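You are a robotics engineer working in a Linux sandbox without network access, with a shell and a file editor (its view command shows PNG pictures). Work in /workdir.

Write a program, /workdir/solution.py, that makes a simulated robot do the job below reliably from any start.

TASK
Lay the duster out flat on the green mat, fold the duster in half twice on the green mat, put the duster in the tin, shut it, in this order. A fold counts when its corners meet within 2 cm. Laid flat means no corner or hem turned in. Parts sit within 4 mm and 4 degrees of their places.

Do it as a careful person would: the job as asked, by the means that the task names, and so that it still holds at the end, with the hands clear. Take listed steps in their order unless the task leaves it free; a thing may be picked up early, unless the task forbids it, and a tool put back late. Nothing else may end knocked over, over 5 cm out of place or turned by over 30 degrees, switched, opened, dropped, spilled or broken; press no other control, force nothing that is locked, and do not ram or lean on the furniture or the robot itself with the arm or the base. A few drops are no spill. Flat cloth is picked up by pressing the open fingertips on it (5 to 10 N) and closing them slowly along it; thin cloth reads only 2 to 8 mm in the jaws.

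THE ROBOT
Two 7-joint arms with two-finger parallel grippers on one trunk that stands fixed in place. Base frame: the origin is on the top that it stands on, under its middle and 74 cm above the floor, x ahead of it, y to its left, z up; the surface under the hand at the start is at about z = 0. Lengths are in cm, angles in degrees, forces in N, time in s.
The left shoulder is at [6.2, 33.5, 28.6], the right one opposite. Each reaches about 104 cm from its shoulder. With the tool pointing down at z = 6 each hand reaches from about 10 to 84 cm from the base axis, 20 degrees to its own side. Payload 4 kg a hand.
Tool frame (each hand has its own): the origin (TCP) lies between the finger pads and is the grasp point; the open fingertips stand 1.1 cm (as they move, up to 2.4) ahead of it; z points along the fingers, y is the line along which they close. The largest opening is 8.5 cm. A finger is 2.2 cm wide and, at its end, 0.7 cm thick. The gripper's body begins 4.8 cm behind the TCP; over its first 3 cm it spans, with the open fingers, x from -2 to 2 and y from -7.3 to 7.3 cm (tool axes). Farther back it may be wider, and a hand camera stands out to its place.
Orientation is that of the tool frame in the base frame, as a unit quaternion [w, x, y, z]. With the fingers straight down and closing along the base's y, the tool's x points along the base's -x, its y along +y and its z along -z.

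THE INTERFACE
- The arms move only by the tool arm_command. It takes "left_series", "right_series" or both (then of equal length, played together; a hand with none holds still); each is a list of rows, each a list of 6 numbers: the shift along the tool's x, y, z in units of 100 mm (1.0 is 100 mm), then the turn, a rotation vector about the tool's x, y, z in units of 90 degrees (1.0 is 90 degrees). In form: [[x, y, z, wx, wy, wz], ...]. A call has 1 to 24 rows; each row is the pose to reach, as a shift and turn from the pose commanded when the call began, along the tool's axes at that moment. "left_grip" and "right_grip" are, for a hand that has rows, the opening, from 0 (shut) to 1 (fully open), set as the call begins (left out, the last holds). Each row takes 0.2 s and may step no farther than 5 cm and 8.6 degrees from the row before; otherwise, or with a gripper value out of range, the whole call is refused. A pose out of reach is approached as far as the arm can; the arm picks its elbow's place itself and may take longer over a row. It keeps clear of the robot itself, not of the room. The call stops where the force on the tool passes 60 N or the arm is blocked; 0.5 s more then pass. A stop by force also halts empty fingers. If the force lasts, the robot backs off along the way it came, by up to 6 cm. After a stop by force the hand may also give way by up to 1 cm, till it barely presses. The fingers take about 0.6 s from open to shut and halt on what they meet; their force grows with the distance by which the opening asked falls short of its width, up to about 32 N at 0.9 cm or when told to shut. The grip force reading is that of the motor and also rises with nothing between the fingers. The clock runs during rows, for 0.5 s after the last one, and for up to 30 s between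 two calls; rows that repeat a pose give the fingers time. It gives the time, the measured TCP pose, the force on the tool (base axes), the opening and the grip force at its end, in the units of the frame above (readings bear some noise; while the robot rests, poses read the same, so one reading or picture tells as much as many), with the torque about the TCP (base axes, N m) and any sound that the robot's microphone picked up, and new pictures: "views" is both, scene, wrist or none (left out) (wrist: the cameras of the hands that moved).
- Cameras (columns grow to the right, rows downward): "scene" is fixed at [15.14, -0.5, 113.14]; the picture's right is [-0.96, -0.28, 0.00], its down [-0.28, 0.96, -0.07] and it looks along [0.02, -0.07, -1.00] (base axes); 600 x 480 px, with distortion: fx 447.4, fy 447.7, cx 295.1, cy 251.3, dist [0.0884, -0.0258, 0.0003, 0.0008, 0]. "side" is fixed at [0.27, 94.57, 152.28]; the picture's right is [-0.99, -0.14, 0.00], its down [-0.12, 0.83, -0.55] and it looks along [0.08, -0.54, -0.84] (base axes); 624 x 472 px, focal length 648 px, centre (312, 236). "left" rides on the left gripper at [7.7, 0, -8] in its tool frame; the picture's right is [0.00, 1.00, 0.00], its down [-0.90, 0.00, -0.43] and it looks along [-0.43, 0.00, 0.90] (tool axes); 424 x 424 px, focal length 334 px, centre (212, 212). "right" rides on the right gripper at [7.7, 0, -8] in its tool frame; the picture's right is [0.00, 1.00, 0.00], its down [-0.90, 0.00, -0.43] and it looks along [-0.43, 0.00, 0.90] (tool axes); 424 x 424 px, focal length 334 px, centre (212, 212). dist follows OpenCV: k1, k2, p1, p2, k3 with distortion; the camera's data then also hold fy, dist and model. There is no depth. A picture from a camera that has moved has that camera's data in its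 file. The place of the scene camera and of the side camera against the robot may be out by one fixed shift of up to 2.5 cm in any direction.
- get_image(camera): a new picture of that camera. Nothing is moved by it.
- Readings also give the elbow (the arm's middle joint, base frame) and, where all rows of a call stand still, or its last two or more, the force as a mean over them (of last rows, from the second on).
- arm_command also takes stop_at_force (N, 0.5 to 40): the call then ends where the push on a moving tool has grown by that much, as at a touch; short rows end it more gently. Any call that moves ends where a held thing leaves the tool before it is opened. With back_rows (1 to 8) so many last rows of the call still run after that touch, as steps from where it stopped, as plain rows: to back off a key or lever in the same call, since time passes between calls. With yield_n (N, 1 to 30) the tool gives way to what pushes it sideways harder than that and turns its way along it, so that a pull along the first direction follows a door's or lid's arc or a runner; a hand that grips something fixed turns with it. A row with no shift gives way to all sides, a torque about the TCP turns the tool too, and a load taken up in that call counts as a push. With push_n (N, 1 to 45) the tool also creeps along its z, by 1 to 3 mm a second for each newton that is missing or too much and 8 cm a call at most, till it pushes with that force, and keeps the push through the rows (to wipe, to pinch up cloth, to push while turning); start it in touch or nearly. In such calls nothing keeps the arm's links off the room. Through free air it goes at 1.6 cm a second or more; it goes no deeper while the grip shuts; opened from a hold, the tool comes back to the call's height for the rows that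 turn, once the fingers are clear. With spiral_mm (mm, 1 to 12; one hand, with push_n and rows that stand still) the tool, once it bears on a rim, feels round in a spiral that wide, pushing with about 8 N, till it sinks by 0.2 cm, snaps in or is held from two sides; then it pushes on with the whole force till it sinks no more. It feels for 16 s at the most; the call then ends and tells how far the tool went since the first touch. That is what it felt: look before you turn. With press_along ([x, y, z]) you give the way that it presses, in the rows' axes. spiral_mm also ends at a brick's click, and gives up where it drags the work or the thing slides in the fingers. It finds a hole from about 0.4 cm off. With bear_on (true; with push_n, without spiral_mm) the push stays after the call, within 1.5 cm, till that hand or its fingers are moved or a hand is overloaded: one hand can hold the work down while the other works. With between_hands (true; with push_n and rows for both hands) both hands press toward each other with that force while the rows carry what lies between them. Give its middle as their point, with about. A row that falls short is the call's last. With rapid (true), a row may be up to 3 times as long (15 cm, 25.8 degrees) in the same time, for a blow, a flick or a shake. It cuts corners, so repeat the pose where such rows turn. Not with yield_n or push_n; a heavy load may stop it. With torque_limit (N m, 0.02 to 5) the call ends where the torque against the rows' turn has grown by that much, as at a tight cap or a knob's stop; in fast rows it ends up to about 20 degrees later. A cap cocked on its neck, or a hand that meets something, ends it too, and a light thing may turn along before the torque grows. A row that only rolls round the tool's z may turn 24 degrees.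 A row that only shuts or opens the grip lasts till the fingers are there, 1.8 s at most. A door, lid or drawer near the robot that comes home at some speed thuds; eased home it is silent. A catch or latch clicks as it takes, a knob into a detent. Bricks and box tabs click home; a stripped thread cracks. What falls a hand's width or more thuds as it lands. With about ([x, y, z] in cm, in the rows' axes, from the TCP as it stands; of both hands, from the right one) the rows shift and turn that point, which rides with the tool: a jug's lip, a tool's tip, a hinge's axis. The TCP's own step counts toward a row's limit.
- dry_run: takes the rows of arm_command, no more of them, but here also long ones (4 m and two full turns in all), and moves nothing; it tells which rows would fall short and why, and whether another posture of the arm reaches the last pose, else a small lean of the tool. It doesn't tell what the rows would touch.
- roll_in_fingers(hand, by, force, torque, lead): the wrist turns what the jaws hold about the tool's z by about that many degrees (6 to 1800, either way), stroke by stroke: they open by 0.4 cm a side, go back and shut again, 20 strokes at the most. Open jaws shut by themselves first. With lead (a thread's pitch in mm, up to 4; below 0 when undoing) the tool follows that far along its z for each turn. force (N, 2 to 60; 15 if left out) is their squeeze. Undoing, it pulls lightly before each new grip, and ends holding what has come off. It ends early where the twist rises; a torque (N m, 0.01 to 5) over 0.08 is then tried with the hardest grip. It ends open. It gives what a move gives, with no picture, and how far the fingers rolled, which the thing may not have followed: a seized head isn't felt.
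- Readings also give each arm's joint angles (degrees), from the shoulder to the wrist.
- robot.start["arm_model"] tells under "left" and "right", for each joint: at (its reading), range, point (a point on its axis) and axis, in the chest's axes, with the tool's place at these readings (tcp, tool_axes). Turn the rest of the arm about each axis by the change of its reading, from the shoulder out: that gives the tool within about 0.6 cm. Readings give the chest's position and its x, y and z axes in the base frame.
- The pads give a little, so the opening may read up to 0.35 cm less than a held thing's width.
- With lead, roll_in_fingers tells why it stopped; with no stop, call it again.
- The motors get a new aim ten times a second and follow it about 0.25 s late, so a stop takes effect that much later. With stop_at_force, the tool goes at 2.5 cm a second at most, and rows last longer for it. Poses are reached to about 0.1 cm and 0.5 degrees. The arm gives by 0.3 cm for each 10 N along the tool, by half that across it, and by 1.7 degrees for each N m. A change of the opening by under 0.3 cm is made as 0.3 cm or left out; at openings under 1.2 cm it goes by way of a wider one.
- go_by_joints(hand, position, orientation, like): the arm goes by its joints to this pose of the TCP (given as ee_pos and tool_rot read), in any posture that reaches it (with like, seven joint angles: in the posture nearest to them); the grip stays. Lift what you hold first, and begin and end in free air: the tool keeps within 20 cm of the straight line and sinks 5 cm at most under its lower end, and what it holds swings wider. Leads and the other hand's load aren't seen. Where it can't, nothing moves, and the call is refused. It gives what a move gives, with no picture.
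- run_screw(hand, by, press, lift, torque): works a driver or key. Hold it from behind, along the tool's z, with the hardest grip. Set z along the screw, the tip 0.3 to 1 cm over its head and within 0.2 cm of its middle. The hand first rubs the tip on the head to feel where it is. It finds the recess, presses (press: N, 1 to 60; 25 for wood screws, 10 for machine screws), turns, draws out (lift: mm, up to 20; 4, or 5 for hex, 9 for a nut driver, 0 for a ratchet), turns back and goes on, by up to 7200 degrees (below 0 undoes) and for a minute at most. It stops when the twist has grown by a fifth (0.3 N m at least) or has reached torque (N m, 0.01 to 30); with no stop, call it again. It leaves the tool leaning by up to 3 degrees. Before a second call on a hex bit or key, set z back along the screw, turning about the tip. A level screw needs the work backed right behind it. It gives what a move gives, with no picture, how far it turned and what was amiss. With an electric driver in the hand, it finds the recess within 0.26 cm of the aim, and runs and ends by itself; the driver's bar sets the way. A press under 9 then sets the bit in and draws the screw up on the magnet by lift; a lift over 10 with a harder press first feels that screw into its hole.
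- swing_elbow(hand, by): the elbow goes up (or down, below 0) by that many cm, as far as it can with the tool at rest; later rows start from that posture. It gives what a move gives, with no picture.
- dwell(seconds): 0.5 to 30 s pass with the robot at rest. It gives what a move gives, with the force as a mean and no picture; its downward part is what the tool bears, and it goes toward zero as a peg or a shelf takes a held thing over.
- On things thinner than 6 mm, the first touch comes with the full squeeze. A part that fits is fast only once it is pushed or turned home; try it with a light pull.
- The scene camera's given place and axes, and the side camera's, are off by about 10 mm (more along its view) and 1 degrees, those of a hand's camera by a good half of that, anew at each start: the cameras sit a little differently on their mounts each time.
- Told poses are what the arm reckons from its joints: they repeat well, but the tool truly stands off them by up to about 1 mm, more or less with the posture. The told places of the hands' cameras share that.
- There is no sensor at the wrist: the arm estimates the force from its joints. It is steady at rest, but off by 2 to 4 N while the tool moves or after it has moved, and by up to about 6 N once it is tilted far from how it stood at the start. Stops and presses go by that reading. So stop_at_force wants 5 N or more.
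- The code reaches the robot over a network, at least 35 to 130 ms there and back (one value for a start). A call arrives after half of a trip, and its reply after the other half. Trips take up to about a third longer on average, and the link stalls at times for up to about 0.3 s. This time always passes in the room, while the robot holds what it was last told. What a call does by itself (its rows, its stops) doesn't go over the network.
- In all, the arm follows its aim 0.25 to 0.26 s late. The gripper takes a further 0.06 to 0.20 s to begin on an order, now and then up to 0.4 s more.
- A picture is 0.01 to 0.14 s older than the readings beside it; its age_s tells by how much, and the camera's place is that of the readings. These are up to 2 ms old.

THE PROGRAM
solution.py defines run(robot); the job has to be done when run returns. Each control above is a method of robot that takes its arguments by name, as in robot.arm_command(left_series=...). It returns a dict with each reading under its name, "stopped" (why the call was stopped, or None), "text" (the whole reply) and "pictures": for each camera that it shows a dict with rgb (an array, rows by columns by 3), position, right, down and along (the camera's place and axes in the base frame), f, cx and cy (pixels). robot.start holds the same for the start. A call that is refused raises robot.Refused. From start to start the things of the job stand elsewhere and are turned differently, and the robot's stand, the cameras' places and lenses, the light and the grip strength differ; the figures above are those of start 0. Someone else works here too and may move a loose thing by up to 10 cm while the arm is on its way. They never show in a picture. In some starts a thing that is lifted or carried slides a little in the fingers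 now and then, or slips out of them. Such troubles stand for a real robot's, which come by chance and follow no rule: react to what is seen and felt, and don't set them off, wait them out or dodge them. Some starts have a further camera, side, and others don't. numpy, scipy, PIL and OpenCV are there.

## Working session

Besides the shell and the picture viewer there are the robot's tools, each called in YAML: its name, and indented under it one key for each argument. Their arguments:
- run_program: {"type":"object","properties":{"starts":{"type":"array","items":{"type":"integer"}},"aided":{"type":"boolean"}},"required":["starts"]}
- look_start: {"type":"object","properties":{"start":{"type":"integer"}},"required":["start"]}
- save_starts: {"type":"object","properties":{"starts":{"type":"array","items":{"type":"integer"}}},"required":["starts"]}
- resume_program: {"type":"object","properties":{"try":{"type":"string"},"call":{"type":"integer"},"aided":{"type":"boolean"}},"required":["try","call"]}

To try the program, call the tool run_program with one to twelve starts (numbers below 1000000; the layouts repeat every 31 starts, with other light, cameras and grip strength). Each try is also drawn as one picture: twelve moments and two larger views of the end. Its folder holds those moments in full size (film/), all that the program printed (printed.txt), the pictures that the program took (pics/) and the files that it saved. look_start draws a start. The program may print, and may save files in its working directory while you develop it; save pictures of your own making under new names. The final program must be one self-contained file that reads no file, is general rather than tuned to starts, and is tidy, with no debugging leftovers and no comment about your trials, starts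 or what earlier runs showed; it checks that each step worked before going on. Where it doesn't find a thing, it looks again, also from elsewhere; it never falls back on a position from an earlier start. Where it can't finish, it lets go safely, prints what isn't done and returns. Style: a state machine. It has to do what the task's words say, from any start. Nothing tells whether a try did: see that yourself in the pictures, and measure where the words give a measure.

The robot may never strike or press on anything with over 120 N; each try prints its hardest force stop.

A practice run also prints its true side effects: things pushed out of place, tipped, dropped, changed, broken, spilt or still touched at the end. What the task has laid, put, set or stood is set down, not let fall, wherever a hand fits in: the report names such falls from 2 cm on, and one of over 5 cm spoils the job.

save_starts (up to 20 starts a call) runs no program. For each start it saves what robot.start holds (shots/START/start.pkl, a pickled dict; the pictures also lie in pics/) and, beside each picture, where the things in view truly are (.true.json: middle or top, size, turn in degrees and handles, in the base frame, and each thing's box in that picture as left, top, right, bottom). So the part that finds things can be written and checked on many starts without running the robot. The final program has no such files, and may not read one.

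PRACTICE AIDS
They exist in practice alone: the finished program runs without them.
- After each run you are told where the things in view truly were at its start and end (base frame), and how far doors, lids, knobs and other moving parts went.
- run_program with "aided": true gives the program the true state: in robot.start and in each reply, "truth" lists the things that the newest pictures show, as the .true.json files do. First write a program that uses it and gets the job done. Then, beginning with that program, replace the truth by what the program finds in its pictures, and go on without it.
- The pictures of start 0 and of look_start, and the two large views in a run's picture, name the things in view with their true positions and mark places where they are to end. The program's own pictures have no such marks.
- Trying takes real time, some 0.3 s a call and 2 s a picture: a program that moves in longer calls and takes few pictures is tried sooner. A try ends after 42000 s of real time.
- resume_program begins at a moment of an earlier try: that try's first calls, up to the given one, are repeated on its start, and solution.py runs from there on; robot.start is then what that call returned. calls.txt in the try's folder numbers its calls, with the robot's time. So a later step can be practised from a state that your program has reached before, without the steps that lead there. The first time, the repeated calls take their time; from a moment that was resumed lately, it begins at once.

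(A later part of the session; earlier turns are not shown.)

```bash
cd /workdir; cat dev/main.py dev/tin.py
```

```text
# ---------------------------------------------------------------- the job

MOST_STEPS = 60
LEFT_TO_DO = {"find_things": 0, "make_room": 0, "spread": 0, "fold_once": 1, "fold_twice": 1, "check_folds": 1,
              "put_back": 2, "stow": 2, "check_tin": 2, "shut": 3, "check_lid": 3}
STEPS = ("laying the duster flat on the mat", "folding it twice", "putting it in the tin", "shutting the tin")


class Job:
    """The state machine. Each state looks whether the step before it has worked, acts, and names the next."""

    def __init__(self, robot):
        self.robot, self.arms = robot, Arms(robot)
        self.eyes = Eyes(robot, self.arms)
        self.scene = Scene(self.arms, self.eyes)
        self.hands = Hands(self.arms, self.eyes, self.scene)
        self.spreader = Spreader(self.hands)
        self.tin_moves = self.drags = self.lays = self.tugs = self.rubs = self.idle = 0
        self.restarts = self.troubles = 0
        self.least_flaw = np.inf
        self.flat = self.tin_home = None
        self.pressed_home = False

    def run(self):
        state = "find_things"
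        for _ in range(MOST_STEPS):
            try:
                state, self.troubles = getattr(self, state)(), 0
            except (Trouble, self.robot.Refused) as trouble:
                print(f"{state}: {trouble}")
                self.troubles += 1
                self.let_go()
                state = "spread" if state == "fold_once" else state
            if state == "done":
                return
        print("Not done:", ", ".join(STEPS[LEFT_TO_DO[state]:]))

    def let_go(self):
        """Sets down whatever the hands still hold and takes them clear."""
        arms = self.arms
        try:
            for hand in HANDS:
                if not arms.holds(hand):
                    arms.hold([hand], 1, grip={hand: max(arms.width(hand), 2.5)})
                    if arms.where(hand)[2] < 8:
                        self.hands.lift(hand)
            holding = [hand for hand in HANDS if arms.holds(hand)]
            if len(holding) == 1 and arms.where(holding[0])[2] > 8 and arms.width(holding[0]) < 2:
                self.scene.park(OTHER[holding[0]])
                self.spreader.trail(holding[0], self.scene.mat.yaw - 105, hanging=True)
            elif holding:
                arms.move({hand: arms.where(hand) * (1 - UP) + 1.5 * UP for hand in holding}, step=0.5, stop_at_force=5)
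                arms.hold(holding, 2, grip={hand: arms.width(hand) + 2.2 for hand in holding})
                self.hands.lift(*holding)
        except (Trouble, self.robot.Refused):
            arms.hold(HANDS, 2, grip=dict.fromkeys(HANDS, 4.0))
        self.scene.mind(*(box for box in (self.scene.tin, self.scene.lid) if box))

    def start_over(self):
        self.least_flaw, self.tugs, self.rubs, self.lays, self.restarts = np.inf, 0, 0, 2, self.restarts + 1
        return "make_room"

    def shift_tin(self, zones, worth):
        """Moves the tin out of some zones, as near its own place as they allow; False if it may stay."""
        scene = self.scene
        scene.measure(scene.tin)
        self.tin_home = self.tin_home or Rect(scene.tin.centre, scene.tin.yaw, TIN_SIDE)
        goal, gain = free_place(scene.tin, self.tin_home, scene.lid, zones)
        self.tin_moves = self.tin_moves + 1 if gain > worth and self.tin_moves < 3 else 0
        if self.tin_moves:
            move_tin(self.arms, scene, goal)
        return self.tin_moves > 0

    def find_things(self):
        self.arms.set_posture("right", PARK["right"])
        self.scene.find_mat()
        self.scene.find_boxes()
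        return "make_room"

    def make_room(self):
        mat = self.scene.mat
        zones = [Rect(mat.at(5, -2), mat.yaw, mat.size + [10, 12]), Rect(mat.at(0, -30), mat.yaw, (28, 24))]
        return "make_room" if self.shift_tin(zones, 12) else "spread"

    def spread(self):
        spreader, mat, outline = self.spreader, self.scene.mat, self.scene.find_duster()
        sheet = outline.fit((SIDE, SIDE))
        tips = outline.corner_tips(sheet)
        share, (slack, bulge) = outline.share(sheet), outline.flaws(tips)
        flaw = max(slack, 1.4 * bulge, 40 * (0.985 - share))
        self.idle = self.idle + 1 if flaw > self.least_flaw - 0.15 else 0
        self.least_flaw, self.tugs = min(flaw, self.least_flaw), self.tugs + 1
        placed = spare(sheet, mat) > -0.4 - 0.15 * self.tugs
        allowed = 3.2 if self.idle >= 3 else min(1.0 + 0.15 * (self.lays + self.tugs) + 1.0 * (not placed), 3.2)
        blunt = [tip for tip in tips if 0 < tip.quality < 0.55]
        if flaw < 2.5 and blunt and self.rubs < 2:
            self.rubs += 1
            spreader.rub_out(outline, min(blunt, key=lambda tip: tip.quality), 2.6 if self.rubs == 1 else 0.8)
            return "spread"
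        if flaw < allowed and placed:
            self.flat = outline, tips
            return "fold_once"
        if flaw < allowed and self.tugs < 12:
            self.least_flaw = np.inf
            spreader.place(outline, sheet, tips)
        elif flaw < 7.5 and bulge < 2.9 and self.idle < (3 if flaw < 3.2 else 2) and self.tugs < 10:
            spreader.smooth(outline, sheet, tips, self.idle + self.troubles)
        else:
            self.least_flaw, self.tugs = np.inf, 0
            self.open_heap(outline, share)
        return "spread"

    def open_heap(self, outline, share):
        """Draws a heap out by one corner, or lays it anew by two, as far as it has got."""
        spreader = self.spreader
        heaped = outline.centre[1] < self.scene.mat.centre[1] - 22 or self.scene.tin.outside(outline.centre) < 0
        pair = None if heaped else spreader.plan_lay(outline, self.lays > 0 and share < 0.62, self.troubles)
        if pair:
            self.lays += 1
            spreader.lay(outline, pair)
        else:
            self.drags += 1
            spreader.drag(outline, self.drags - 1)

    def fold_once(self):
        self.tugs = 0
        fold_sheet(self.hands, *self.flat)
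        return "fold_twice"

    def packet(self, outline):
        """The square that the twice folded duster fills, or None where its corners do not meet."""
        square = outline.fit((FOLDED, FOLDED))
        return square if sum(outline.misfit(square)) < 1.1 + 0.5 * self.restarts else None

    def fold_twice(self):
        mat, outline = self.scene.mat, self.scene.find_duster()
        strip = outline.fit((SIDE, FOLDED)).facing(mat.yaw + 90)
        short, over = outline.misfit(strip)
        askew = strip.size[0] < SIDE or mat.outside(strip.corners()).max() > 2.5
        if askew or over > 0.9 + 0.4 * self.restarts or short > 5.5 - self.tugs:
            return self.start_over()
        if short > 1.6 + self.tugs / 2:
            self.tugs += 1
            straighten_strip(self.spreader, outline, strip)
            return "fold_twice"
        fold_strip(self.hands, outline, strip)
        return "check_folds"

    def check_folds(self):
        return "put_back" if self.packet(self.scene.find_duster()) else self.start_over()

    def put_back(self):
        return "put_back" if self.shift_tin([Rect(self.scene.duster, self.scene.mat.yaw, FOLDED + 3)], 3) else "stow"

    def stow(self):
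        outline = self.scene.find_duster()
        packet = self.packet(outline)
        if packet is None:
            return self.start_over()
        stow_packet(self.hands, outline, packet.facing(self.scene.mat.yaw - 90))
        return "check_tin"

    def check_tin(self):
        sight = self.scene.measure(self.scene.tin)
        return "shut" if lies_in_tin(sight, self.scene.tin) else self.start_over()

    def shut(self):
        self.scene.measure(self.scene.lid)
        self.pressed_home = put_lid_on(self.arms, self.scene)
        return "check_lid"

    def check_lid(self):
        tin, lid, knob = self.scene.tin, self.scene.lid, self.scene.find_knob()
        if self.pressed_home and dist(knob, tin.centre) < 1.2:
            return "done"
        self.pressed_home = False
        if tin.outside(knob) < TIN_SIDE / np.sqrt(2) and dist(knob, lid.centre) > 3:
            take_lid_off(self.arms, self.scene, knob)
            return "check_lid"
        lid.centre = knob
        return "check_tin"


def run(robot):
    Job(robot).run()


# ---------------------------------------------------------------- the tin

# Distance before the end, height and lean of the hand while it draws the hanging packet in over the tin's rim.
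STOW_PATH = ((19, 19, 0), (18.5, 15, 0), (13, 13.5, 0), (8, 10, 0), (3, 5.8, -6), (0, 3, -14), (0, 1.6, -16))
KNOB_GRIP = 1.7
SEATED = 4.3


def free_place(tin, home, lid, zones):
    """The place nearest to home where the tin is out of some zones, and how much better it is than its own."""
    def overlap(box, other):
        return max(1 - min(other.outside(box.rim()).min(), box.outside(other.corners()).min()), 0)

    def cost(box):
        between = Rect((box.centre + tin.centre) / 2, (box.yaw + tin.yaw) / 2, TIN_SIDE)
        return (dist(box.centre, home.centre) + abs(box.yaw - yaw) / 6
                + 12 * sum(overlap(box, zone) for zone in zones)
                + 200 * (sum(overlap(box, solid) for solid in (lid, *ROOM[:2])) + overlap(between, lid)))

    yaw = nearest(home.yaw, tin.yaw, 90)
    shifts = product(range(-6, 25, 2), range(-26, 9, 2), (0, nearest(zones[0].yaw - yaw, 0, 90)))
    best = min((Rect(home.centre + [x, y], yaw + turn, TIN_SIDE, TIN_HEIGHT) for x, y, turn in shifts), key=cost)
    return best, cost(tin) - cost(best)


def move_tin(arms, scene, goal):
    """Takes the tin by a wall and sets it down at goal."""
    hand, tin = "right", scene.tin
    turn, reach = goal.yaw - tin.yaw, (TIN_SIDE - TIN_WALL) / 2
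    out = tin.yaw + np.repeat([0, 90, 180, 270], 2)
    poses = unwound(hand, [pose(tin.centre + reach * unit(a), 2.2, a + side) for a, side in zip(out, [90, -90] * 4)])
    ends = np.array([turned(p, goal.centre + reach * unit(a + turn), turn) for a, p in zip(out, poses)])
    room = np.minimum(room_for(hand, poses, ROOM), room_for(hand, ends, ROOM))
    best = (np.minimum(room, 5) - abs(poses[:, 3] - arms.where(hand)[3]) / 200).argmax()
    p, end = poses[best], ends[best]
    arms.travel(hand, p + 5 * UP, grip={hand: 3.6})
    if arms.move({hand: p}, step=1.0, stop_at_force=8):
        arms.hold([hand], 2, grip={hand: 0})
    if arms.holds(hand):
        arms.move({hand: [p + 1.2 * UP, end + 1.2 * UP]}, step=1.5, turn=5)
        arms.touch(hand, arms.where(hand) - 1.6 * UP, 6)
        tin.centre, tin.yaw = goal.centre + (arms.where(hand) - end)[:2], goal.yaw
    arms.hold([hand], 2, grip={hand: 3.0})
    arms.move({hand: arms.where(hand) + 9 * UP})


def take_packet(hands, outline, packet):
    """Pinches the folded duster at the middle of its second fold; gives how much of it that takes up."""
    hands.scene.park("left")
    hands.take_layers("right", packet.centre, packet.yaw + 180, AT_PACKET, outline)
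    return AT_PACKET.depth + AT_PACKET.opening / 2


def stow_packet(hands, outline, packet):
    """Lifts the folded duster by its second fold and draws it into the tin."""
    def route(way):
        end = tin.centre + last * unit(way)
        return [pose(end - before * unit(way), z, way + grip, lean, way) for before, z, lean in STOW_PATH]

    scene, arms, tin, hand = hands.scene, hands.arms, hands.scene.tin, "right"
    last = min(FOLDED / 2 + 0.7 - take_packet(hands, outline, packet), 4.2)
    p = arms.where(hand)
    grip = nearest(90, p[3] - packet.yaw, 180)
    hands.carry({hand: [pose(p[:2] - back * unit(packet.yaw), z, p[3]) + [0, 0, 0, 0, *(share * p[4:])]
                        for back, z, share in ((1, 5, 0.7), (3, 11, 0.3), (3, 19, 0))]})
    scene.mind(scene.lid)
    scene.duster = tin.centre
    way = min(nearest(tin.yaw + np.arange(0, 360, 90), packet.yaw),
              key=lambda way: ((way - packet.yaw) / 120)**2 + max(3 - room_for(hand, route(way), arms.boxes).min(), 0))
    for _ in range(3):
        way, aim = nearest(tin.yaw, way, 90), tin.centre
        hands.carry({hand: pose(aim - 4 * unit(way), 19, way + grip)})
        if scene.follow(tin, [hands.eyes.snap(hand)]) > 0.2 and dist(tin.centre, aim) < 2:
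            break
    way = nearest(tin.yaw, way, 90)
    hands.carry({hand: route(way)[:2]})
    hands.carry({hand: route(way)[2:]}, step=1.2, stop_at_force=12)
    arms.move({hand: [arms.where(hand) + pose(1.2 * unit(way), 0.3, 0)] * 3}, grip={hand: arms.width(hand) + 2.4})
    hands.lift(hand)
    scene.mind(tin, scene.lid)


def lies_in_tin(sight, tin):
    """Whether the duster is seen inside the tin, with nothing of it on or over the rim."""
    chart = Chart([sight], "yellow", tin.centre, 16, 0.15, z=TIN_HEIGHT, blue_hides=False)
    depth = tin.outside(chart.xy[chart.mask])
    inside, over = ((depth < -TIN_WALL).sum() * chart.cell**2, (depth > -TIN_WALL / 2).sum() * chart.cell**2)
    return inside > 80 and over < 0.6


def take_knob(arms, scene, knob, above, yaws, goal, turn=0.0):
    """Comes down on the lid's knob from a height and grips it, with the hand that has most room up to goal."""
    yaws, leans = np.array(list(product(yaws, range(-20, 21, 5)))).T
    heights = KNOB_GRIP + 1.1 * np.sin(np.radians(abs(leans)))
    plans = []
    for hand in HANDS:
        poses = unwound(hand, [pose(knob, z, yaw, lean, yaw) for z, yaw, lean in zip(heights, yaws, leans)])
        ends = np.array([turned(p, goal, turn) for p in poses]) + SEATED * UP
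        room = np.min([room_for(hand, q, ROOM) for q in (poses, (poses + ends) / 2, ends)], axis=0)
        cost = (2 * np.maximum(2 - room, 0)**2 + (leans / 10)**2 + 3 * (hand == "left")
                + abs(poses[:, 3] - arms.where(hand)[3]) / 200)
        plans.append((cost.min(), hand, poses[cost.argmin()]))
    _, hand, p = min(plans, key=lambda plan: plan[0])
    scene.park(OTHER[hand])
    arms.travel(hand, p + above * UP, grip={hand: 5.6})
    if arms.touch(hand, p, 7):
        arms.move({hand: arms.where(hand) + 0.4 * UP})
    arms.hold([hand], 2, grip={hand: 0})
    if arms.width(hand) < 2:
        leave_knob(arms, hand)
        raise Trouble("the lid's knob does not come into the fingers")
    return hand


def leave_knob(arms, hand):
    arms.hold([hand], 2, grip={hand: 5.6})
    arms.move({hand: arms.where(hand) + 8 * UP})


def set_lid_down(arms, hand, place, turn=0.0):
    """Takes the lid, if it is still held, to a free place and sets it down there."""
    lifted = arms.where(hand) * (1 - UP) + max(arms.where(hand)[2] + 1.5, KNOB_GRIP + SEATED + 3) * UP
    over = turned(lifted, place, turn)
    if arms.holds(hand) and arms.move({hand: [lifted, over]}, step=2.5, turn=5):
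        arms.touch(hand, over * (1 - UP) + (KNOB_GRIP - 1.2) * UP, 9)


def put_lid_on(arms, scene):
    """Takes the lid by its knob and presses it onto the tin; True if it went home, else it is taken back."""
    tin, lid = scene.tin, scene.lid
    turn = nearest(tin.yaw - lid.yaw, 0, 90)
    hand = take_knob(arms, scene, lid.centre, 4, range(0, 360, 15), tin.centre, turn)
    start = arms.where(hand)
    seat = turned(start, tin.centre, turn) + SEATED * UP
    carried = arms.move({hand: [start + (SEATED + 1.8) * UP, seat + 1.8 * UP]}, step=2.5, turn=5)
    zero = np.clip(arms.force(hand)[2], -4, 4)
    home = carried and arms.touch(hand, seat - 0.9 * UP, 6) and abs(arms.where(hand)[2] - seat[2]) < 0.25
    if home:
        arms.press(hand, [arms.where(hand)] * 3, zero + 10)
    else:
        set_lid_down(arms, hand, lid.centre, -turn)
    leave_knob(arms, hand)
    return home


def take_lid_off(arms, scene, knob):
    """Takes a lid that lies askew on the tin, or leans on it, back to where it lay before."""
    tin = scene.tin
    slope = heading([tin.outside(knob + step) - tin.outside(knob - step) for step in np.eye(2)])
    hand = take_knob(arms, scene, knob, 9, slope + np.add.outer([0, 180], [-15, 0, 15]).ravel(), scene.lid.centre)
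    set_lid_down(arms, hand, scene.lid.centre)
    leave_knob(arms, hand)
```

```bash
cd /workdir; cat dev/flat.py dev/cloth.py; cat dev/s12.py dev/x3.py dev/spy.py mk.sh
```

```text
# ---------------------------------------------------------------- laying flat

POSTS = (((6, 33), 4.7), ((0, 0), 5.4), ((6, -33), 4.7))
# The edge that the fingers hold ends so far ahead of them.
FLOP = 4.5
# Distance before the end and height of the hands on their way down; the lower hem first skims the table.
LAY_PATH = ((32, 30), (31, 24.8), (26, 23.2), (21, 20), (15, 15), (8, 9), (2.5, 4.2), (0, 2.0))
# Places against the mat's middle, each with the height at which hanging cloth passes it.
DRAG_PATH = (((6, -22), 38), ((9, -10), 25), ((15, 1), 13), ((16.7, 15), 4.5))


def spare(sheet, mat):
    """How far (cm) a sheet lies inside the mat and off the robot's feet."""
    feet = [sheet.outside(np.array(centre)) - radius for centre, radius in POSTS]
    return min(0.5 - mat.outside(sheet.corners()).max(), *feet)


def resting_place(sheet, mat):
    """The place on the mat that has room for a sheet and takes the least turning."""
    def cost(v):
        room = min(spare(Rect(v[:2], v[2], sheet.size), mat), 1.5)
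        return ((v[2] - sheet.yaw) / 40)**2 + dist(v[:2], sheet.centre) / 200 - room

    starts = [np.r_[mat.centre, sheet.yaw + turn] for turn in (-30, 0, 30)]
    fits = [minimize(cost, v, method="Nelder-Mead", options={"initial_simplex": v + np.eye(4, 3) * 3, "xatol": 0.05})
            for v in starts]
    v = min(fits, key=lambda fit: fit.fun).x
    return Rect(v[:2], v[2], sheet.size)


class Spreader:
    """Opens the duster and places it on the mat."""

    def __init__(self, hands):
        self.hands, self.arms, self.scene = hands, hands.arms, hands.scene

    def trail(self, hand, inward, hanging):
        """Draws the cloth that one hand holds over the mat, so that it trails behind and opens."""
        start = self.arms.where(hand)
        route, place, facing = [start + UP * max((38 if hanging else 4) - start[2], 0)], start[:2], inward
        for spot, z in DRAG_PATH[0 if hanging else 1:]:
            spot = self.scene.mat.at(*spot)
            facing = nearest(heading(place - spot) if len(route) > hanging else self.scene.mat.yaw - 105, facing)
            yaw = start[3] + facing - inward
            route.append(pose(spot, z if hanging else 4.5, yaw + roll_excess(hand, spot, yaw)))
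            place = spot
        self.hands.carry({hand: route + [route[-1] + pose(3.5 * unit(facing), -3.3, 0)]})
        self.arms.hold([hand], 2, grip={hand: 3.0})
        self.hands.lift(hand)

    def drag(self, outline, attempt):
        """Takes the duster by one point and trails it: flat where it lies before the mat, else hanging."""
        mat, tin = self.scene.mat, self.scene.tin
        way = unit(mat.yaw + 75)
        tips = outline.tips + [outline.farthest(heading(way) + turn) for turn in (0, -90, 180, 90)]
        hanging = attempt > 1 or (outline.centre - mat.centre) @ way > -15 or tin.outside(outline.rim).min() < 0.5
        if tin.outside(outline.centre) < 0:
            tips = [Tip(tin.centre - ON_TOP.depth * unit(tin.yaw), tin.yaw, 0)]
            self.scene.mind(self.scene.lid)
        plans = []
        for tip in tips:
            later = [(mat.at(*DRAG_PATH[-1][0]), nearest(mat.yaw - 97 - tip.inward, 0))]
            hand, p, cost = self.hands.nearer_hand(tip, ON_TOP, later, "left")
            plans.append((cost - 3 * tip.quality - (0 if hanging else tip.place @ way), hand, p, tip))
        plans.sort(key=lambda plan: plan[0])
        _, hand, p, tip = plans[attempt % 2 if hanging and len(plans) > 1 else 0]
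        self.scene.park(OTHER[hand])
        self.hands.take(hand, p, tip, ON_TOP, outline)
        self.trail(hand, tip.inward, hanging)
        self.scene.mind(tin, self.scene.lid)
        self.scene.duster = mat.at(11, -2)

    def plan_lay(self, outline, gentle, skip):
        """A pair of tips to lift the duster by: the best but for skip, or None if there is none."""
        tips = outline.tips + [outline.farthest(direction) for direction in range(0, 360, 45)]
        lines = []
        for right, left in product(tips, repeat=2):
            line = left.place - right.place
            along, length = nearest(heading(line), 45), np.linalg.norm(line)
            if 12 < length < SIDE + 2 and -55 < along < 130:
                side = np.sign(cross(line, outline.centre - right.place))
                askew = nearest(np.array([right.inward - side * 45, left.inward - side * 135]), along) - along
                merit = (right.quality + 0.1) * (left.quality + 0.1) * np.exp(-askew @ askew / 60**2)
                whole_hem = 0.15 + np.exp(-((outline.between(right.place, left.place) - HEM) / 2.2)**2)
                merit *= whole_hem * min(length / SIDE, 1)**2 * (1 if side > 0 else 0.4)
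                lines.append((merit, along, {"left": left, "right": right}))
        plans = []
        for merit, along, tips in sorted(lines, key=lambda line: -line[0])[:8]:
            pinches, later, sheet = {}, {}, self.laying_place()
            for hand, side in zip(HANDS, (1, -1)):
                off = nearest(along + 90 + side * 90 - tips[hand].inward, 0)
                square = tips[hand].quality > 0.3 and 15 < abs(off) < 85 and not gentle
                pinches[hand] = AT_CORNER._replace(askew=45 * np.sign(off)) if square else ON_TOP._replace(askew=off)
                later[hand] = [(sheet.at(side * (12.8 - pinches[hand].aside), SIDE / 2), sheet.yaw - along + off - pinches[hand].askew)]
            pair = Pair(self.hands, tips, pinches, later)
            if pair.cost < 14:
                plans.append((merit * np.exp(-pair.cost / 8), pair))
        return sorted(plans, key=lambda plan: -plan[0])[skip % len(plans)][1] if plans else None

    def laying_place(self):
        """Where both hands have room to lay the duster down: over the mat's far edge."""
        return Rect(self.scene.mat.at(8, -3.5), self.scene.mat.yaw + 14, SIDE)

    def lay(self, outline, pair):
        """Lifts the duster by two tips till it hangs, stretches it and trails it down."""
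        sheet, along = self.laying_place(), pair.along
        pair.take(outline)
        taut = SIDE - 0.8 - sum(pinch.aside for pinch in pair.pinches.values())
        pair.span = min(pair.span, taut - 4)
        pair.go([(pair.middle, 5, pair.along, 0)])
        for hand in HANDS:
            pair.yaws[hand] += nearest(along - pair.tips[hand].inward - pair.pinches[hand].askew, 0, 180) + pair.along - along
        stops = [(sheet.at(0, SIDE / 2 - FLOP - before), z, sheet.yaw, 0) for before, z in LAY_PATH]
        pair.go([(pair.middle, 20, pair.along, 0), (sheet.at(2, -12), 34, sheet.yaw, 0)])
        pair.stretch(taut)
        pair.go(stops[:1])
        pair.go(stops[1:], step=1.8)
        pair.release(5.0)
        self.scene.duster = sheet.centre

    def tug(self, outline, tip, shift, turn=0.0, curl=0.0, depth=PRESSING.depth):
        """Slides a tip along under the pressing fingertips, then strokes outward over what curls up there."""
        arms, end = self.arms, tip.place + shift + depth * unit(tip.inward + turn)
        hand, p, _ = self.hands.nearer_hand(tip, PRESSING._replace(depth=depth), [(end, turn)], "right")
        self.scene.park(OTHER[hand])
        self.hands.compare(self.hands.hover(hand, p, PRESSING.opening), outline)
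        push = arms.bear_on(hand, p, PRESSING.opening, PRESSING.push) + PRESSING.push
        rows = arms.steer({hand: turned(arms.where(hand), end, turn)}, fixed_end=False)
        arms.press(hand, arms.trace(rows, 0.9, 6)[hand], push)
        if curl:
            raised = arms.where(hand) + 0.75 * UP
            stroke = arms.trace({hand: [raised, raised - pose((depth + curl) * unit(tip.inward), 0, 0)]}, 0.9)
            arms.play({hand: stroke[hand][:1 + np.cumprod(arms.margin(stroke)[1:] > 0.8).sum()]})
        self.hands.lift(hand)
        self.scene.duster = outline.centre + shift / 2

    def smooth(self, outline, sheet, tips, skip):
        """Draws the duster out where it falls shortest, at a corner or at the middle of a side.

        A ridge or a curl is drawn out at its own end. What is tucked under unrolls when the other end is drawn away.
        """
        plain = np.array([tip.quality for tip in tips])
        plain = np.r_[plain, (plain + np.roll(plain, 1)) / 2]
        tips = tips + [Tip(outline.rim_toward(outline.centre, way), way + 180, 0) for way in sheet.yaw + np.arange(0, 360, 90)]
        short = np.repeat([DIAGONAL, SIDE], 4) / 2 - [dist(tip.place, outline.centre) for tip in tips]
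        opposite = [2, 3, 0, 1, 6, 7, 4, 5]
        across = short + short[opposite]
        tucked = (across > 2.8) & (np.minimum(plain, plain[opposite]) < 0.5)
        costs = [self.hands.nearer_hand(tip, PRESSING, (), "right")[2] / 4 + 0.3 * unit(tip.inward)[1] for tip in tips]
        k = np.argsort(costs - across - np.where(tucked, 2 * plain, short / 2))[skip % len(tips)]
        unrolling = tucked[k] and plain[k] > plain[opposite[k]]
        pull, curl = (across[k] + 1.5, 0) if unrolling else (across[k], np.clip(across[k], 0.5, 3))
        self.tug(outline, tips[k], -pull * unit(tips[k].inward), curl=curl)

    def rub_out(self, outline, tip, depth):
        """Unrolls a corner whose very tip is turned under: rubs it inward, then draws it out by the freed tip."""
        self.tug(outline, tip, 2.8 * unit(tip.inward), depth=depth)
        outline = self.scene.find_duster()
        freed = outline.rim_toward(tip.place + 6 * unit(tip.inward), tip.inward + 180)
        self.tug(outline, Tip(freed, tip.inward, 0), tip.place - freed - 1.2 * unit(tip.inward), depth=1.2)

    def place(self, outline, sheet, tips):
        """Slides the flat duster wholly onto the mat, by the corner that has the longest way out."""
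        goal = resting_place(sheet, self.scene.mat)
        shifts = goal.corners() - [tip.place for tip in tips]
        k = np.argmin([shift @ unit(tip.inward) - np.linalg.norm(shift) / 2 for shift, tip in zip(shifts, tips)])
        self.tug(outline, tips[k], shifts[k], goal.yaw - sheet.yaw)


# ---------------------------------------------------------------- the duster's outline

SIDE = 27.8
HEM, DIAGONAL = 27.3, 39.1
FOLDED = SIDE / 2 + 0.2
RIM_STEP = 0.1


class Tip:
    """A point of the outline that juts out; quality tells how much it looks like a plain corner."""

    def __init__(self, place, inward, quality):
        self.place, self.inward, self.quality = place, inward, quality


def line_through(points):
    """Middle of points and their direction, from the first to the last."""
    middle = points.mean(0)
    along = np.linalg.svd(points - middle, full_matrices=False)[2][0]
    return middle, along * np.sign(along @ (points[-1] - points[0]))


def cross(a, b):
    return a[..., 0] * b[..., 1] - a[..., 1] * b[..., 0]


class Outline(Chart):
    """The duster as seen from above: its rim, anticlockwise in even steps, and its tips."""

    def __init__(self, sights, centre, reach, z=0.3):
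        super().__init__(sights, "yellow", centre, reach, RIM_STEP, z)
        self.keep_largest(RIM_STEP)
        self.tips, self.open = [], np.zeros(len(self.rim), bool)
        if self.area > 4:
            rim = gaussian_filter1d(self.rim[::-1], 1.5, axis=0, mode="wrap")
            walked = np.r_[0, np.linalg.norm(np.diff(rim, axis=0), axis=1).cumsum()]
            self.rim = np.c_[tuple(np.interp(np.arange(0, walked[-1], RIM_STEP), walked, c) for c in rim.T)]
            self.open = self.read(cv2.erode(np.uint8(self.seen | self.mask), self.disc(0.4), borderValue=0), self.rim) > 0
            self.centre = self.xy[self.mask].mean(0)
            self.find_tips()

    def stretch(self, first, last):
        return np.arange(first, last) % len(self.rim)

    def find_tips(self):
        before, after = self.rim - np.roll(self.rim, 12, 0), np.roll(self.rim, -12, 0) - self.rim
        turn = np.degrees(np.arctan2(cross(before, after), (before * after).sum(1)))
        for i in np.flatnonzero((turn > 32) & (turn == maximum_filter1d(turn, 25, mode="wrap"))):
            if not self.open[self.stretch(i - 20, i + 20)].all():
                continue
            (a, to_tip), (b, away) = (line_through(self.rim[self.stretch(i + k, i + k + 17)]) for k in (-21, 5))
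            angle = 180 - np.degrees(np.arctan2(cross(to_tip, away), to_tip @ away))
            apex = a + to_tip * cross(b - a, away) / max(cross(to_tip, away), 0.2)
            blunt = np.linalg.norm(self.rim[self.stretch(i - 5, i + 6)] - apex, axis=1).min()
            quality = np.exp(-((angle - 88) / 26)**2 - (max(blunt - 0.2, 0) / 0.3)**2)
            self.tips.append(Tip(apex if blunt < 0.4 else self.rim[i], heading(away - to_tip), quality))

    def fit(self, size):
        """The rectangle of a size whose sides follow most of the outline without cutting through it."""
        rim, half = self.rim[self.open | (self.open.sum() < 30)][::3], np.asarray(size) / 2
        tries = []
        for yaw in range(0, 180, 2):
            axes = np.array([unit(yaw), unit(yaw + 90)])
            along = self.rim @ axes.T
            tries += [Rect(np.array(c) @ axes, yaw, size) for c in product(*zip(along.min(0) + half, along.max(0) - half))]
        gaps = np.array([rect.outside(rim) for rect in tries])
        best = tries[(np.exp(-(gaps / 0.5)**2) - 2 * (gaps > 0.8)).sum(1).argmax()]
        v = least_squares(lambda v: Rect(v[:2], v[2], size).outside(rim), np.r_[best.centre, best.yaw],
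                          loss="cauchy", f_scale=0.3, max_nfev=20).x
        return Rect(v[:2], v[2], size)

    def tip_near(self, place, within):
        """The most corner-like tip near a place, if there is one."""
        return max((t for t in self.tips if dist(t.place, place) < within), key=lambda t: t.quality, default=None)

    def corner_tips(self, rect):
        """The tips at a rectangle's corners; where none is seen, the corner or the outline's nearest point stands in."""
        tips = []
        for k, corner in enumerate(rect.corners()):
            tip, gaps = self.tip_near(corner, 3.5), np.linalg.norm(self.rim - corner, axis=1)
            place = tip.place if tip and tip.quality > 0.3 else self.rim[gaps.argmin()] if self.open[gaps.argmin()] else corner
            tips.append(Tip(place, rect.yaw + 225 + 90 * k, tip.quality + 0.01 if tip else 0))
        return tips

    def share(self, rect):
        """The duster's area against a rectangle's, counting what is hidden of the rectangle as covered."""
        hidden = ~self.seen & ~self.mask & (rect.outside(self.xy) < 0)
        return (self.area + hidden.sum() * self.cell**2) / rect.size.prod()

    def farthest(self, direction):
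        """The point of the outline that lies farthest in a direction."""
        place = self.rim[(self.rim @ unit(direction)).argmax()]
        return Tip(place, heading(self.centre - place), 0)

    def rim_toward(self, place, direction):
        """Where a line from a place inside the outline leaves it."""
        offsets = self.rim - place
        return self.rim[(offsets @ unit(direction) / np.linalg.norm(offsets, axis=1)).argmax()]

    def between(self, a, b):
        """The length of the rim between two places on it, the shorter way round."""
        steps = abs(np.subtract(*(np.linalg.norm(self.rim - place, axis=1).argmin() for place in (a, b))))
        return min(steps, len(self.rim) - steps) * RIM_STEP

    def misfit(self, rect):
        """How far (cm) the outline falls short of a rectangle at the most, and how far it juts out of it."""
        gaps = rect.outside(self.rim[self.open])
        return -gaps.min(initial=0), gaps.max(initial=0)

    def flaws(self, tips):
        """By how much (cm) the diagonals between four tips fall short, and the outline bulges beyond them."""
        corners = np.array([tip.place for tip in tips])
        sides = np.roll(corners, -1, 0) - corners
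        beyond = cross(self.rim[self.open][:, None] - corners, sides) / np.maximum(np.linalg.norm(sides, axis=1), 1)
        return DIAGONAL - np.linalg.norm(corners[:2] - corners[2:], axis=1).min(), beyond.max(initial=0)

    def differs(self, earlier):
        """Whether this outline, as far as it is seen, is not where an earlier one was."""
        rims = [self.rim[self.open][::5], earlier.rim[earlier.open][::5]]
        rims[1] = rims[1][self.read(cv2.erode(np.uint8(self.seen), self.disc(1.0)), rims[1]) > 0]
        rims[0] = rims[0][earlier.read(cv2.erode(np.uint8(earlier.seen), self.disc(1.0)), rims[0]) > 0]
        if not len(self.rim):
            return True
        gaps = np.hstack([np.linalg.norm(a[:, None] - b[::3], axis=-1).min(1) for a, b in zip(rims, (earlier.rim, self.rim))])
        return len(gaps) > 0 and np.mean(gaps > 1.5) > 0.35

LIMIT.update(t=900,real=3700)
PUSH={319:10,323:13,333:10,334:13,335:10,337:13,338:10,339:13,340:10,314:13,321:10,326:13}
_take_packet=take_packet
def take_packet(hands,outline,packet):
    global AT_PACKET
    AT_PACKET=AT_PACKET._replace(push=PUSH.get(startno(),10)+0.); note('>> S0'); return _take_packet(hands,outline,packet)
watch(None,'straighten_strip',True); watch(Spreader,'rub_out',True); watch(Job,'start_over',True)
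_p2=Arms.play
def play2(self,rows,*a,**k):
    if LIMIT.get('look')==2 and VIEWS and not a and 'views' not in k and list(rows)==['right'] and rows['right'][-1][2]<8 and 'push_n' not in k: k['views']='wrist'
    if LIMIT.get('look')==1 and VIEWS and not a and 'views' not in k and 'push_n' in k and 'grip' in k: k['views']='wrist'
    return _p2(self,rows,*a,**k)
Arms.play=play2
def looking(name,level):
    f=getattr(Job,name)
    def g(self):
        LIMIT['look']=level; note('>> V aside',9.0,'layers',FLIP_SHORT)
        try: return f(self)
        finally: LIMIT['look']=0
    setattr(Job,name,g)
looking('fold_twice',2); looking('stow',1)
if os.environ.get('V')=='2':
    def run(robot):
        job=begin(robot); job.find_things(); job.make_room(); job.scene.duster=np.array([24,15.]); job.fold_twice(); job.scene.duster=np.array([24,22.])
        job.robot._r.poly=Rect((24.7,22),0,14.2).corners(); job.put_back(); job.stow()
if os.environ.get('V')=='3':
    def run(robot):
        job=begin(robot); job.find_things(); job.make_room(); job.robot._r.poly=Rect((20,15),10,27.8).corners(); job.robot._r.own=[0,1,2,3]; job.scene.duster=np.array([20,15.]); o=job.scene.find_duster(); job.spreader.rub_out(o,o.tips[0],2.6)

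import os, sys, traceback, builtins
ROBOT=None; VIEWS=not os.environ.get('V')
def startno(): return int(os.getcwd().split('start')[-1])
def note(*a): ROBOT.note(*a)
def print(*a): builtins.print(*a); note('PRINT',*a)
def fmt(v):
    if isinstance(v,Rect): return f'R({v.centre.round(2).tolist()} {v.yaw:.1f} {v.size.round(1).tolist()} t{v.top:.1f})'
    if isinstance(v,Tip): return f'Tip({v.place.round(1).tolist()} {v.inward:.0f} q{v.quality:.2f})'
    if isinstance(v,Outline): return f'Outline(a{v.area/784:.3f} open{v.open.mean() if len(v.open) else 0:.2f} {fmt(v.tips)})'
    if isinstance(v,Pair): return f'Pair(c{v.cost:.1f} along{v.along:.0f} {fmt(v.tips)} {fmt(v.poses)})'
    if isinstance(v,np.ndarray): return str(v.round(1).tolist())
    if isinstance(v,(list,tuple)): return '['+' '.join(fmt(x) for x in v)+']'
    if isinstance(v,dict): return '{'+' '.join(f'{k}:{fmt(x)}' for k,x in v.items())+'}'
    if isinstance(v,(float,np.floating)): return f'{v:.2f}'
    if isinstance(v,(str,int,bool,np.bool_,type(None))): return str(v)
    return '.'
def watch(owner,name,before=False):
    f=globals()[name] if owner is None else getattr(owner,name)
    def g(*a,**k):
        if before: note('>>',name,fmt([x for x in a if not isinstance(x,Outline)]))
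        r=f(*a,**k)
        if not before: note('==',name,fmt([x for x in a if not isinstance(x,Outline)]),'->',fmt(r))
        return r
    if owner is None: globals()[name]=g
    else: setattr(owner,name,staticmethod(g) if isinstance(owner.__dict__[name],staticmethod) else g)
_play=Arms.play
def play(self,rows,*a,**k):
    m=self.margin(rows)
    if len(m)>6 or m.min()<1: self.robot.note('  margin',m.min().round(1),'at',m.argmin(),'of',len(m),{h:np.round(r[-1]).tolist() for h,r in rows.items()})
    if m.min()<0.5 and os.environ.get('V'):
        for i in range(len(m)):
            if m[i]<0.5: builtins.print(self.robot.n+1,i,m[i].round(1),[(h[0],rows[h][i].round().astype(int).tolist(),float(clearance(h,rows[h][i],self.boxes).round(1)[0]),int(joint_margin(h,rows[h][i])[0])) for h in rows])
    if (len(rows)==2 or LIMIT.get('look') and self.holds(next(iter(rows)))) and not a and 'views' not in k and 'push_n' not in k and VIEWS: k['views']='both'
    return _play(self,rows,*a,**k)
Arms.play=play
def dump(job,state):
    sc=job.scene
    _pk.dump(dict(state=state,gains=job.eyes.gains,fixes=job.eyes.fixes,shut=job.arms.shut,duster=sc.duster,
        rects={k:getattr(sc,k) and vars(getattr(sc,k)) for k in('mat','tin','lid')},
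        home=job.tin_home and vars(job.tin_home),job={k:v for k,v in vars(job).items() if isinstance(v,(int,bool))}),open(f'state{job.robot.n:03d}.pk','wb'))
def load(job,path):
    d=_pk.load(open(path,'rb')); sc=job.scene
    job.eyes.gains,job.eyes.fixes,job.arms.shut,sc.duster=d['gains'],d['fixes'],d['shut'],d['duster']
    for k,v in d['rects'].items(): setattr(sc,k,v and Rect(**v))
    vars(job).update(d['job']); job.tin_home=d['home'] and Rect(**d['home']); sc.mind(sc.tin,sc.lid); dump(job,d['state']); return d['state']
class Enough(BaseException): pass
LIMIT=dict(t=900,real=4500)
def staged(name):
    f=getattr(Job,name)
    def g(self):
        if self.arms.reading['time']-self.robot.start['time']>LIMIT['t'] or _tm.time()-self.robot.t0>LIMIT['real']: raise Enough
        note('STATE',name,'after call',self.robot.n,'t',self.arms.reading['time']); dump(self,name)
        if os.environ.get('V'): builtins.print('STATE',name,self.robot.n,self.arms.reading['time'])
        return f(self)
    setattr(Job,name,g)
for _n in LEFT_TO_DO: staged(_n)
for _o,_n in ((Outline,'misfit'),(Outline,'flaws'),(Outline,'differs'),(Scene,'follow'),(Scene,'find_duster'),(Spreader,'plan_lay'),(Hands,'hover'),(Arms,'pinch'),
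              (None,'free_place'),(None,'lies_in_tin'),(None,'put_lid_on'),(Scene,'find_knob'),(None,'knob_in'),(None,'resting_place')): watch(_o,_n)
for _o,_n in ((Spreader,'drag'),(Spreader,'lay'),(Spreader,'tug'),(Spreader,'smooth'),(Spreader,'place'),(Spreader,'trail'),(Pair,'take'),(Pair,'stretch'),(Pair,'release'),(Hands,'take'),(Hands,'scoop'),(None,'move_tin'),(None,'take_lid_off'),(Job,'let_go')): watch(_o,_n,True)
def begin(robot):
    global ROBOT
    ROBOT=Spy(robot); return Job(ROBOT)
def guarded(f,*a):
    try: f(*a)
    except Enough: print('ENOUGH')
    except Exception: print(traceback.format_exc())
def run(robot): guarded(begin(robot).run)


import pickle as _pk, time as _tm
class Spy:
    def __init__(s,r):
        s._r=r; s.start=r.start; s.Refused=r.Refused; s.n=0; s.t0=_tm.time(); s.f=open('log.txt','w'); s.truth={}; s._keep(r.start)
    def note(s,*a): s.f.write(' '.join(map(str,a))+'\n'); s.f.flush()
    def _keep(s,r):
        for t in r.get('truth',[]) or []: s.truth[t['name']]=t if 'centre' in t else s.truth.get(t['name'],t)
        if r.get('pictures'):
            d=dict(r); d['pictures']={c:dict(p,rgb=cv2.imencode('.png',p['rgb'])[1]) for c,p in r['pictures'].items()}
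            _pk.dump(d,open(f'r{s.n:03d}.pkl','wb'))
            for t in r.get('truth',[]) or []:
                if t['name'][:3]=='tin' and 'centre' in t: s.note('    B',t['name'],t['centre'],t['yaw'],t['tilt'])
                if t['name']=='duster': s.note('    T',t['own_corners'],'top',t['top_z'],'open',t['lies_open'],{k:v for k,v in t.items() if k not in('name','own_corners','top_z','lies_open','corners','box','centre')} or '')
    def __getattr__(s,name):
        def f(**k):
            s.n+=1
            try: r=getattr(s._r,name)(**k)
            except s.Refused as e: s.note(s.n,name,'REFUSED',e); raise
            o={a:b for a,b in k.items() if not a.endswith('series') and a not in('press_along','orientation','like') and b!='none'}
            s.note(s.n,name[:4],f"t={r.get('time')} real={_tm.time()-s.t0:.0f}",o,(r.get('stopped') or '')[:110], r['text'][:300] if name=='dry_run' else [l for l in r['text'].split('\n') if 'reach' in l or not l.startswith(('time','left','right','chest')) and 'stopped' not in l] or '')
            for h in HANDS:
                if (h+'_series' in k or k.get('hand')==h) and h+'_ee_pos' in r:
                    s.note('   ',h[0],r[h+'_ee_pos'],'F',r[h+'_wrist_force'],*(('M',r[h+'_wrist_torque']) if 'push_n' in k else ()),'w',r[h+'_grip_width'],r[h+'_finger_force'],'q',[round(x) for x in r[h+'_joint angles']],'e',[round(x) for x in r[h+'_elbow']])
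            s._keep(r)
            return r
        return f
cd /workdir/dev; cat core.py sight.py cloth.py arms.py eyes.py scene.py hands.py flat.py fold.py tin.py main.py > ../final.py
if [ -n "$1" ]; then cat ../final.py spy.py x3.py $1.py > ../solution.py; else cp ../final.py ../solution.py; fi; cd ..; python3 -m py_compile solution.py
```

```bash
cd /workdir; sed -n 100,180p dev_045/hands.py; diff dev_045/arms.py dev/arms.py; diff dev_045/main.py dev/main.py; diff dev_045/tin.py dev/tin.py; diff dev_045/flat.py dev/flat.py; python3 t19.py 045
```

```text
            self.back_off(hand, p, tip.inward, pinch.opening)
            p, pinch = p + pose(0.8 * unit(tip.inward), 0, 0), pinch._replace(opening=pinch.opening + 0.5)
        raise Trouble("the duster does not come into the fingers")

    def take_layers(self, hand, inside, inward, pinch, outline):
        """Pinches all layers at a fold, which lies straight outward from a place inside the outline."""
        def upon(seen):
            rim = seen.farthest(inward + 180).place if inside is None else seen.rim_toward(inside, inward + 180)
            spot = rim + pinch.depth * unit(inward)
            tilt = np.degrees(pinch.layers / (pinch.opening + FINGER))
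            return unwound(hand, pose(spot, 0.5, inward - 90, tilt, inward + 180))

        p = upon(outline)
        for attempt in range(4):
            close = self.hover(hand, p, pinch.opening)
            if attempt == 0:
                self.compare(close, outline)
            p = upon(close) if close.area > 20 else p
            if self.arms.pinch(hand, p, pinch.opening, pinch.push, inward) and self.arms.width(hand) > 0.7 * pinch.layers - 0.13:
                return
            self.back_off(hand, p, inward, pinch.opening)
            pinch = pinch._replace(depth=pinch.depth + 0.1, opening=pinch.opening + 0.2)
        raise Trouble("the duster does not come into the fingers")

    def back_off(self, hand, p, inward, opening):
        """Lets go after a pinch at pose p, stroking outward what it has pushed in."""
        self.arms.hold([hand], 2, grip={hand: opening})
        self.arms.move({hand: [p + UP, p + pose(-2 * unit(inward), 1, 0), p + 6 * UP]}, step=1.5)

    def scoop(self, outline, shape, aside):
        """Takes all layers at a shape's near edge by their faces, so far aside of its crease; gives the edge's place.

        The left hand raises the crease's corner. The right goes in beneath it and slides along under the edge.
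        """
        def reaching(aside, depth, z=1.3, opening=SCOOP_OPENING, tilt=SCOOP_TILT, roll=0):
            return edge_on(corner + depth * way + aside * side, z, shape.yaw, opening, tilt, roll)

        def raising(path):
            return [np.r_[corner + depth * way + aside * side, z, yaw + share * RAISE_TURN, share * RAISE_LEAN @ shape.axes()]
                    for depth, aside, z, share in path]

        def close(*widths):
            for width in widths:
                arms.play({"right": np.tile(reaching(aside, SCOOP_DEPTH, opening=max(width, 0.3)), (3, 1))}, grip={"right": width})

        arms, (way, side) = self.arms, shape.axes()
        edge = outline.rim_toward(shape.at(0, aside - FOLDED / 2), shape.yaw + 180)
        corner, entry = edge - aside * side, [(-13, 9, -12), (-4, 2.5, -38), (-1.5, 1.3, SCOOP_TILT), (SCOOP_DEPTH, 1.3, SCOOP_TILT)]
        entry = [reaching(SCOOP_ENTRY, depth, z, tilt=tilt, roll=SCOOP_ROLL) for depth, z, tilt in entry]
        arms.travel("right", entry[0], grip={"right": SCOOP_OPENING})
        self.take_layers("left", corner + 6 * way + RAISE_ASIDE * side, shape.yaw, AT_CREASE, outline)
        yaw = arms.where("left")[3]
        self.make_sure(arms.move({"left": raising(RAISE_PATH)}, step=1.0, turn=4), "left")
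        under = (arms.move({"right": entry[1:3]}, step=2.0, stop_at_force=15)
                 and arms.move({"right": entry[3]}, step=1.0, stop_at_force=15))
        slide = [reaching((aside + SCOOP_ENTRY) / 2, SCOOP_DEPTH, roll=SCOOP_ROLL / 2), reaching(aside, SCOOP_DEPTH)]
        arms.move({"left": raising(LOWER_PATH), "right": slide if under else entry[0]}, step=0.8, turn=4)
        if under:
            close(4.5, 2.5, 1.2)
            for slot in COMB_SLOTS:
                close(slot)
                arms.move({"right": reaching(aside + COMB_WAY, SCOOP_DEPTH, opening=slot)}, step=0.6, stop_at_force=8)
                arms.play({"right": np.tile(arms.where("right"), (2, 1))}, grip={"right": 1.3})
                arms.move({"right": reaching(aside, SCOOP_DEPTH, opening=1.3)}, step=1.2)
        arms.hold(["left"], 2, grip={"left": 2.4})
        arms.move({"left": raising(LEAVE_PATH)})
        if under:
            close(0)
        self.scene.park("left")
        if not arms.holds("right") or arms.width("right") < 0.15:
            if under:
                close(2.5)
                arms.move({"right": [reaching(aside, depth, z, 2.5, tilt) for depth, z, tilt in ((-1, 1.5, -42), (-3, 5, -30), (-3, 11, 0))]}, step=1.2)
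            raise Trouble("the duster's edge does not come between the fingers")
        return edge

    def make_sure(self, arrived, *hands):
        """Makes sure that hands which carry the duster have arrived and still hold it."""
        if not all(self.arms.holds(hand) for hand in hands):
            raise Trouble("the duster slipped out of the fingers")
        if not arrived:
8a9,10
> # How far a finger that pins cloth is driven inward beforehand, so that it stays put while the jaws close.
> PIN_LEAD = 0.25
148a151
>             close(opening, push, PIN_LEAD * across)
5c5
< MOST_STEPS = 48
---
> MOST_STEPS = 60
20c20,21
<         self.tin_moves = self.drags = self.lays = self.tugs = self.rubs = self.idle = self.troubles = 0
---
>         self.tin_moves = self.drags = self.lays = self.tugs = self.rubs = self.idle = 0
>         self.restarts = self.troubles = 0
61c62
<         self.least_flaw, self.tugs, self.lays = np.inf, 0, self.lays + 2
---
>         self.least_flaw, self.tugs, self.rubs, self.lays, self.restarts = np.inf, 0, 0, 2, self.restarts + 1
99c100
<             spreader.rub_out(outline, min(blunt, key=lambda tip: tip.quality))
---
>             spreader.rub_out(outline, min(blunt, key=lambda tip: tip.quality), 2.6 if self.rubs == 1 else 0.8)
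111,118c112
<             heaped = outline.centre[1] < mat.centre[1] - 22 or self.scene.tin.outside(outline.centre) < 0
<             pair = None if heaped else spreader.plan_lay(outline, self.lays > 0 and share < 0.62, self.troubles)
<             if pair:
<                 self.lays += 1
<                 spreader.lay(outline, pair)
<             else:
<                 self.drags += 1
<                 spreader.drag(outline, self.drags - 1)
---
>             self.open_heap(outline, share)
120a115,126
>     def open_heap(self, outline, share):
>         """Draws a heap out by one corner, or lays it anew by two, as far as it has got."""
>         spreader = self.spreader
>         heaped = outline.centre[1] < self.scene.mat.centre[1] - 22 or self.scene.tin.outside(outline.centre) < 0
>         pair = None if heaped else spreader.plan_lay(outline, self.lays > 0 and share < 0.62, self.troubles)
>         if pair:
>             self.lays += 1
>             spreader.lay(outline, pair)
>         else:
>             self.drags += 1
>             spreader.drag(outline, self.drags - 1)
> 
126,130c132,135
<     def folded_shape(self, outline, length):
<         """The rectangle that the duster fills when folded to a length, or None where its corners do not meet."""
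<         shape = outline.fit((FOLDED, length))
<         short, over = outline.misfit(shape)
<         return shape if short < 2.2 and over < 1.5 else None
---
>     def packet(self, outline):
>         """The square that the twice folded duster fills, or None where its corners do not meet."""
>         square = outline.fit((FOLDED, FOLDED))
>         return square if sum(outline.misfit(square)) < 1.1 + 0.5 * self.restarts else None
136c141,142
<         if strip.size[0] < SIDE or mat.outside(strip.corners()).max() > 2.5 or over > 2 or short > 5.5 - self.tugs:
---
>         askew = strip.size[0] < SIDE or mat.outside(strip.corners()).max() > 2.5
>         if askew or over > 0.9 + 0.4 * self.restarts or short > 5.5 - self.tugs:
146c152
<         return "put_back" if self.folded_shape(self.scene.find_duster(), FOLDED) else self.start_over()
---
>         return "put_back" if self.packet(self.scene.find_duster()) else self.start_over()
153c159
<         packet = self.folded_shape(outline, FOLDED)
---
>         packet = self.packet(outline)
157c157
<     def rub_out(self, outline, tip):
---
>     def rub_out(self, outline, tip, depth):
159,161c159,162
<         way = 2.8 * unit(tip.inward)
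<         self.tug(outline, tip, way, depth=0.8)
<         self.tug(outline, Tip(tip.place + way / 2, tip.inward, 0), -1.2 * way, depth=1.2)
---
>         self.tug(outline, tip, 2.8 * unit(tip.inward), depth=depth)
>         outline = self.scene.find_duster()
>         freed = outline.rim_toward(tip.place + 6 * unit(tip.inward), tip.inward + 180)
>         self.tug(outline, Tip(freed, tip.inward, 0), tip.place - freed - 1.2 * unit(tip.inward), depth=1.2)
155              
157 9.0/4.8      f1 [ 0.0  0.0][-0.4 -0.2] | fol 1.1 [-0.1  0.7][-0.1  0.7][-0.1 -0.4] z0.2 | tin 5.4 [ 2.3  4.7][ 2.3  4.7][-0.0  1.6] at[-8.9 -0.6]
158 9.0/4.8      f1 [ 0.1 -0.1][-0.2 -0.4] | fol 0.9 [ 0.4 -0.3][ 0.1  0.5][ 0.0 -0.3] z0.6
160 9.0/4.8      f1 [ 0.3 -0.3][ 0.0 -0.3] | fol 1.4 [ 0.0 -0.9][-0.1 -0.1][ 0.0 -0.5] z1.1 | tin 1.9 [ 0.1  1.7][ 0.1  1.9][ 0.1  1.5] at[-9.0  2.0]
161 9.0/4.8      f1 [ 0.1 -0.1][-0.2  0.3] | fol 0.8 [ 0.3 -0.1][ 0.2  0.5][ 0.0 -0.2] z0.4
162 9.0/4.8      f1 [ 3.5 -1.2][ 0.1  1.4] | fol 4.4 [ 3.4  2.2][ 2.0 -1.5][ 0.2  1.6] z1.7
163 9.0/4.8      f1 [ 0.0  0.0][ 0.0 -0.2] | fol 1.4 [ 0.3 -0.4][ 0.2  0.2][ 0.0 -0.4] z1.3
165 9.0/4.8      f1 [ 0.2 -0.1][ 0.0 -0.2] | fol 1.2 [ 0.2 -0.3][-0.1  0.1][ 0.0 -0.3] z1.1 | tin 1.2 [ 0.1  0.7][-0.1  0.8][ 0.1  0.7] at[-8.5  2.0]
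167 9.0/4.8      f1 [ 0.2 -0.1][ 0.0  0.0] | fol 1.2 [ 0.8  0.6][ 0.2  1.1][ 0.0 -0.1] z0.7 | tin 3.3 [ 0.5  2.8][ 0.6  3.2][ 0.1  2.1] at[-8.9  1.4]
169 9.0/4.8      f1 [ 0.2  0.4][-0.1 -0.4] | fol 2.5 [ 1.2  1.4][ 0.5  1.2][-0.1 -0.5] z1.6 | tin 3.9 [ 1.8  1.7][ 1.8  3.4][ 0.7  2.0] at[-6.6 -0.7]
173 9.0/4.8      f1 [ 0.3 -0.1][ 0.0 -0.3] | fol 1.8 [ 1.1 -0.1][ 0.3  0.6][ 0.1 -0.3] z1.4
181 9.0/4.8      f1 [ 0.0  0.2][ 0.0 -0.3] | fol 0.9 [ 0.5 -0.5][ 0.1  0.1][ 0.0 -0.2] z0.6 | tin 2.2 [ 0.5  2.2][ 0.2  2.2][ 0.1  1.9] at[-8.5  1.9]
```

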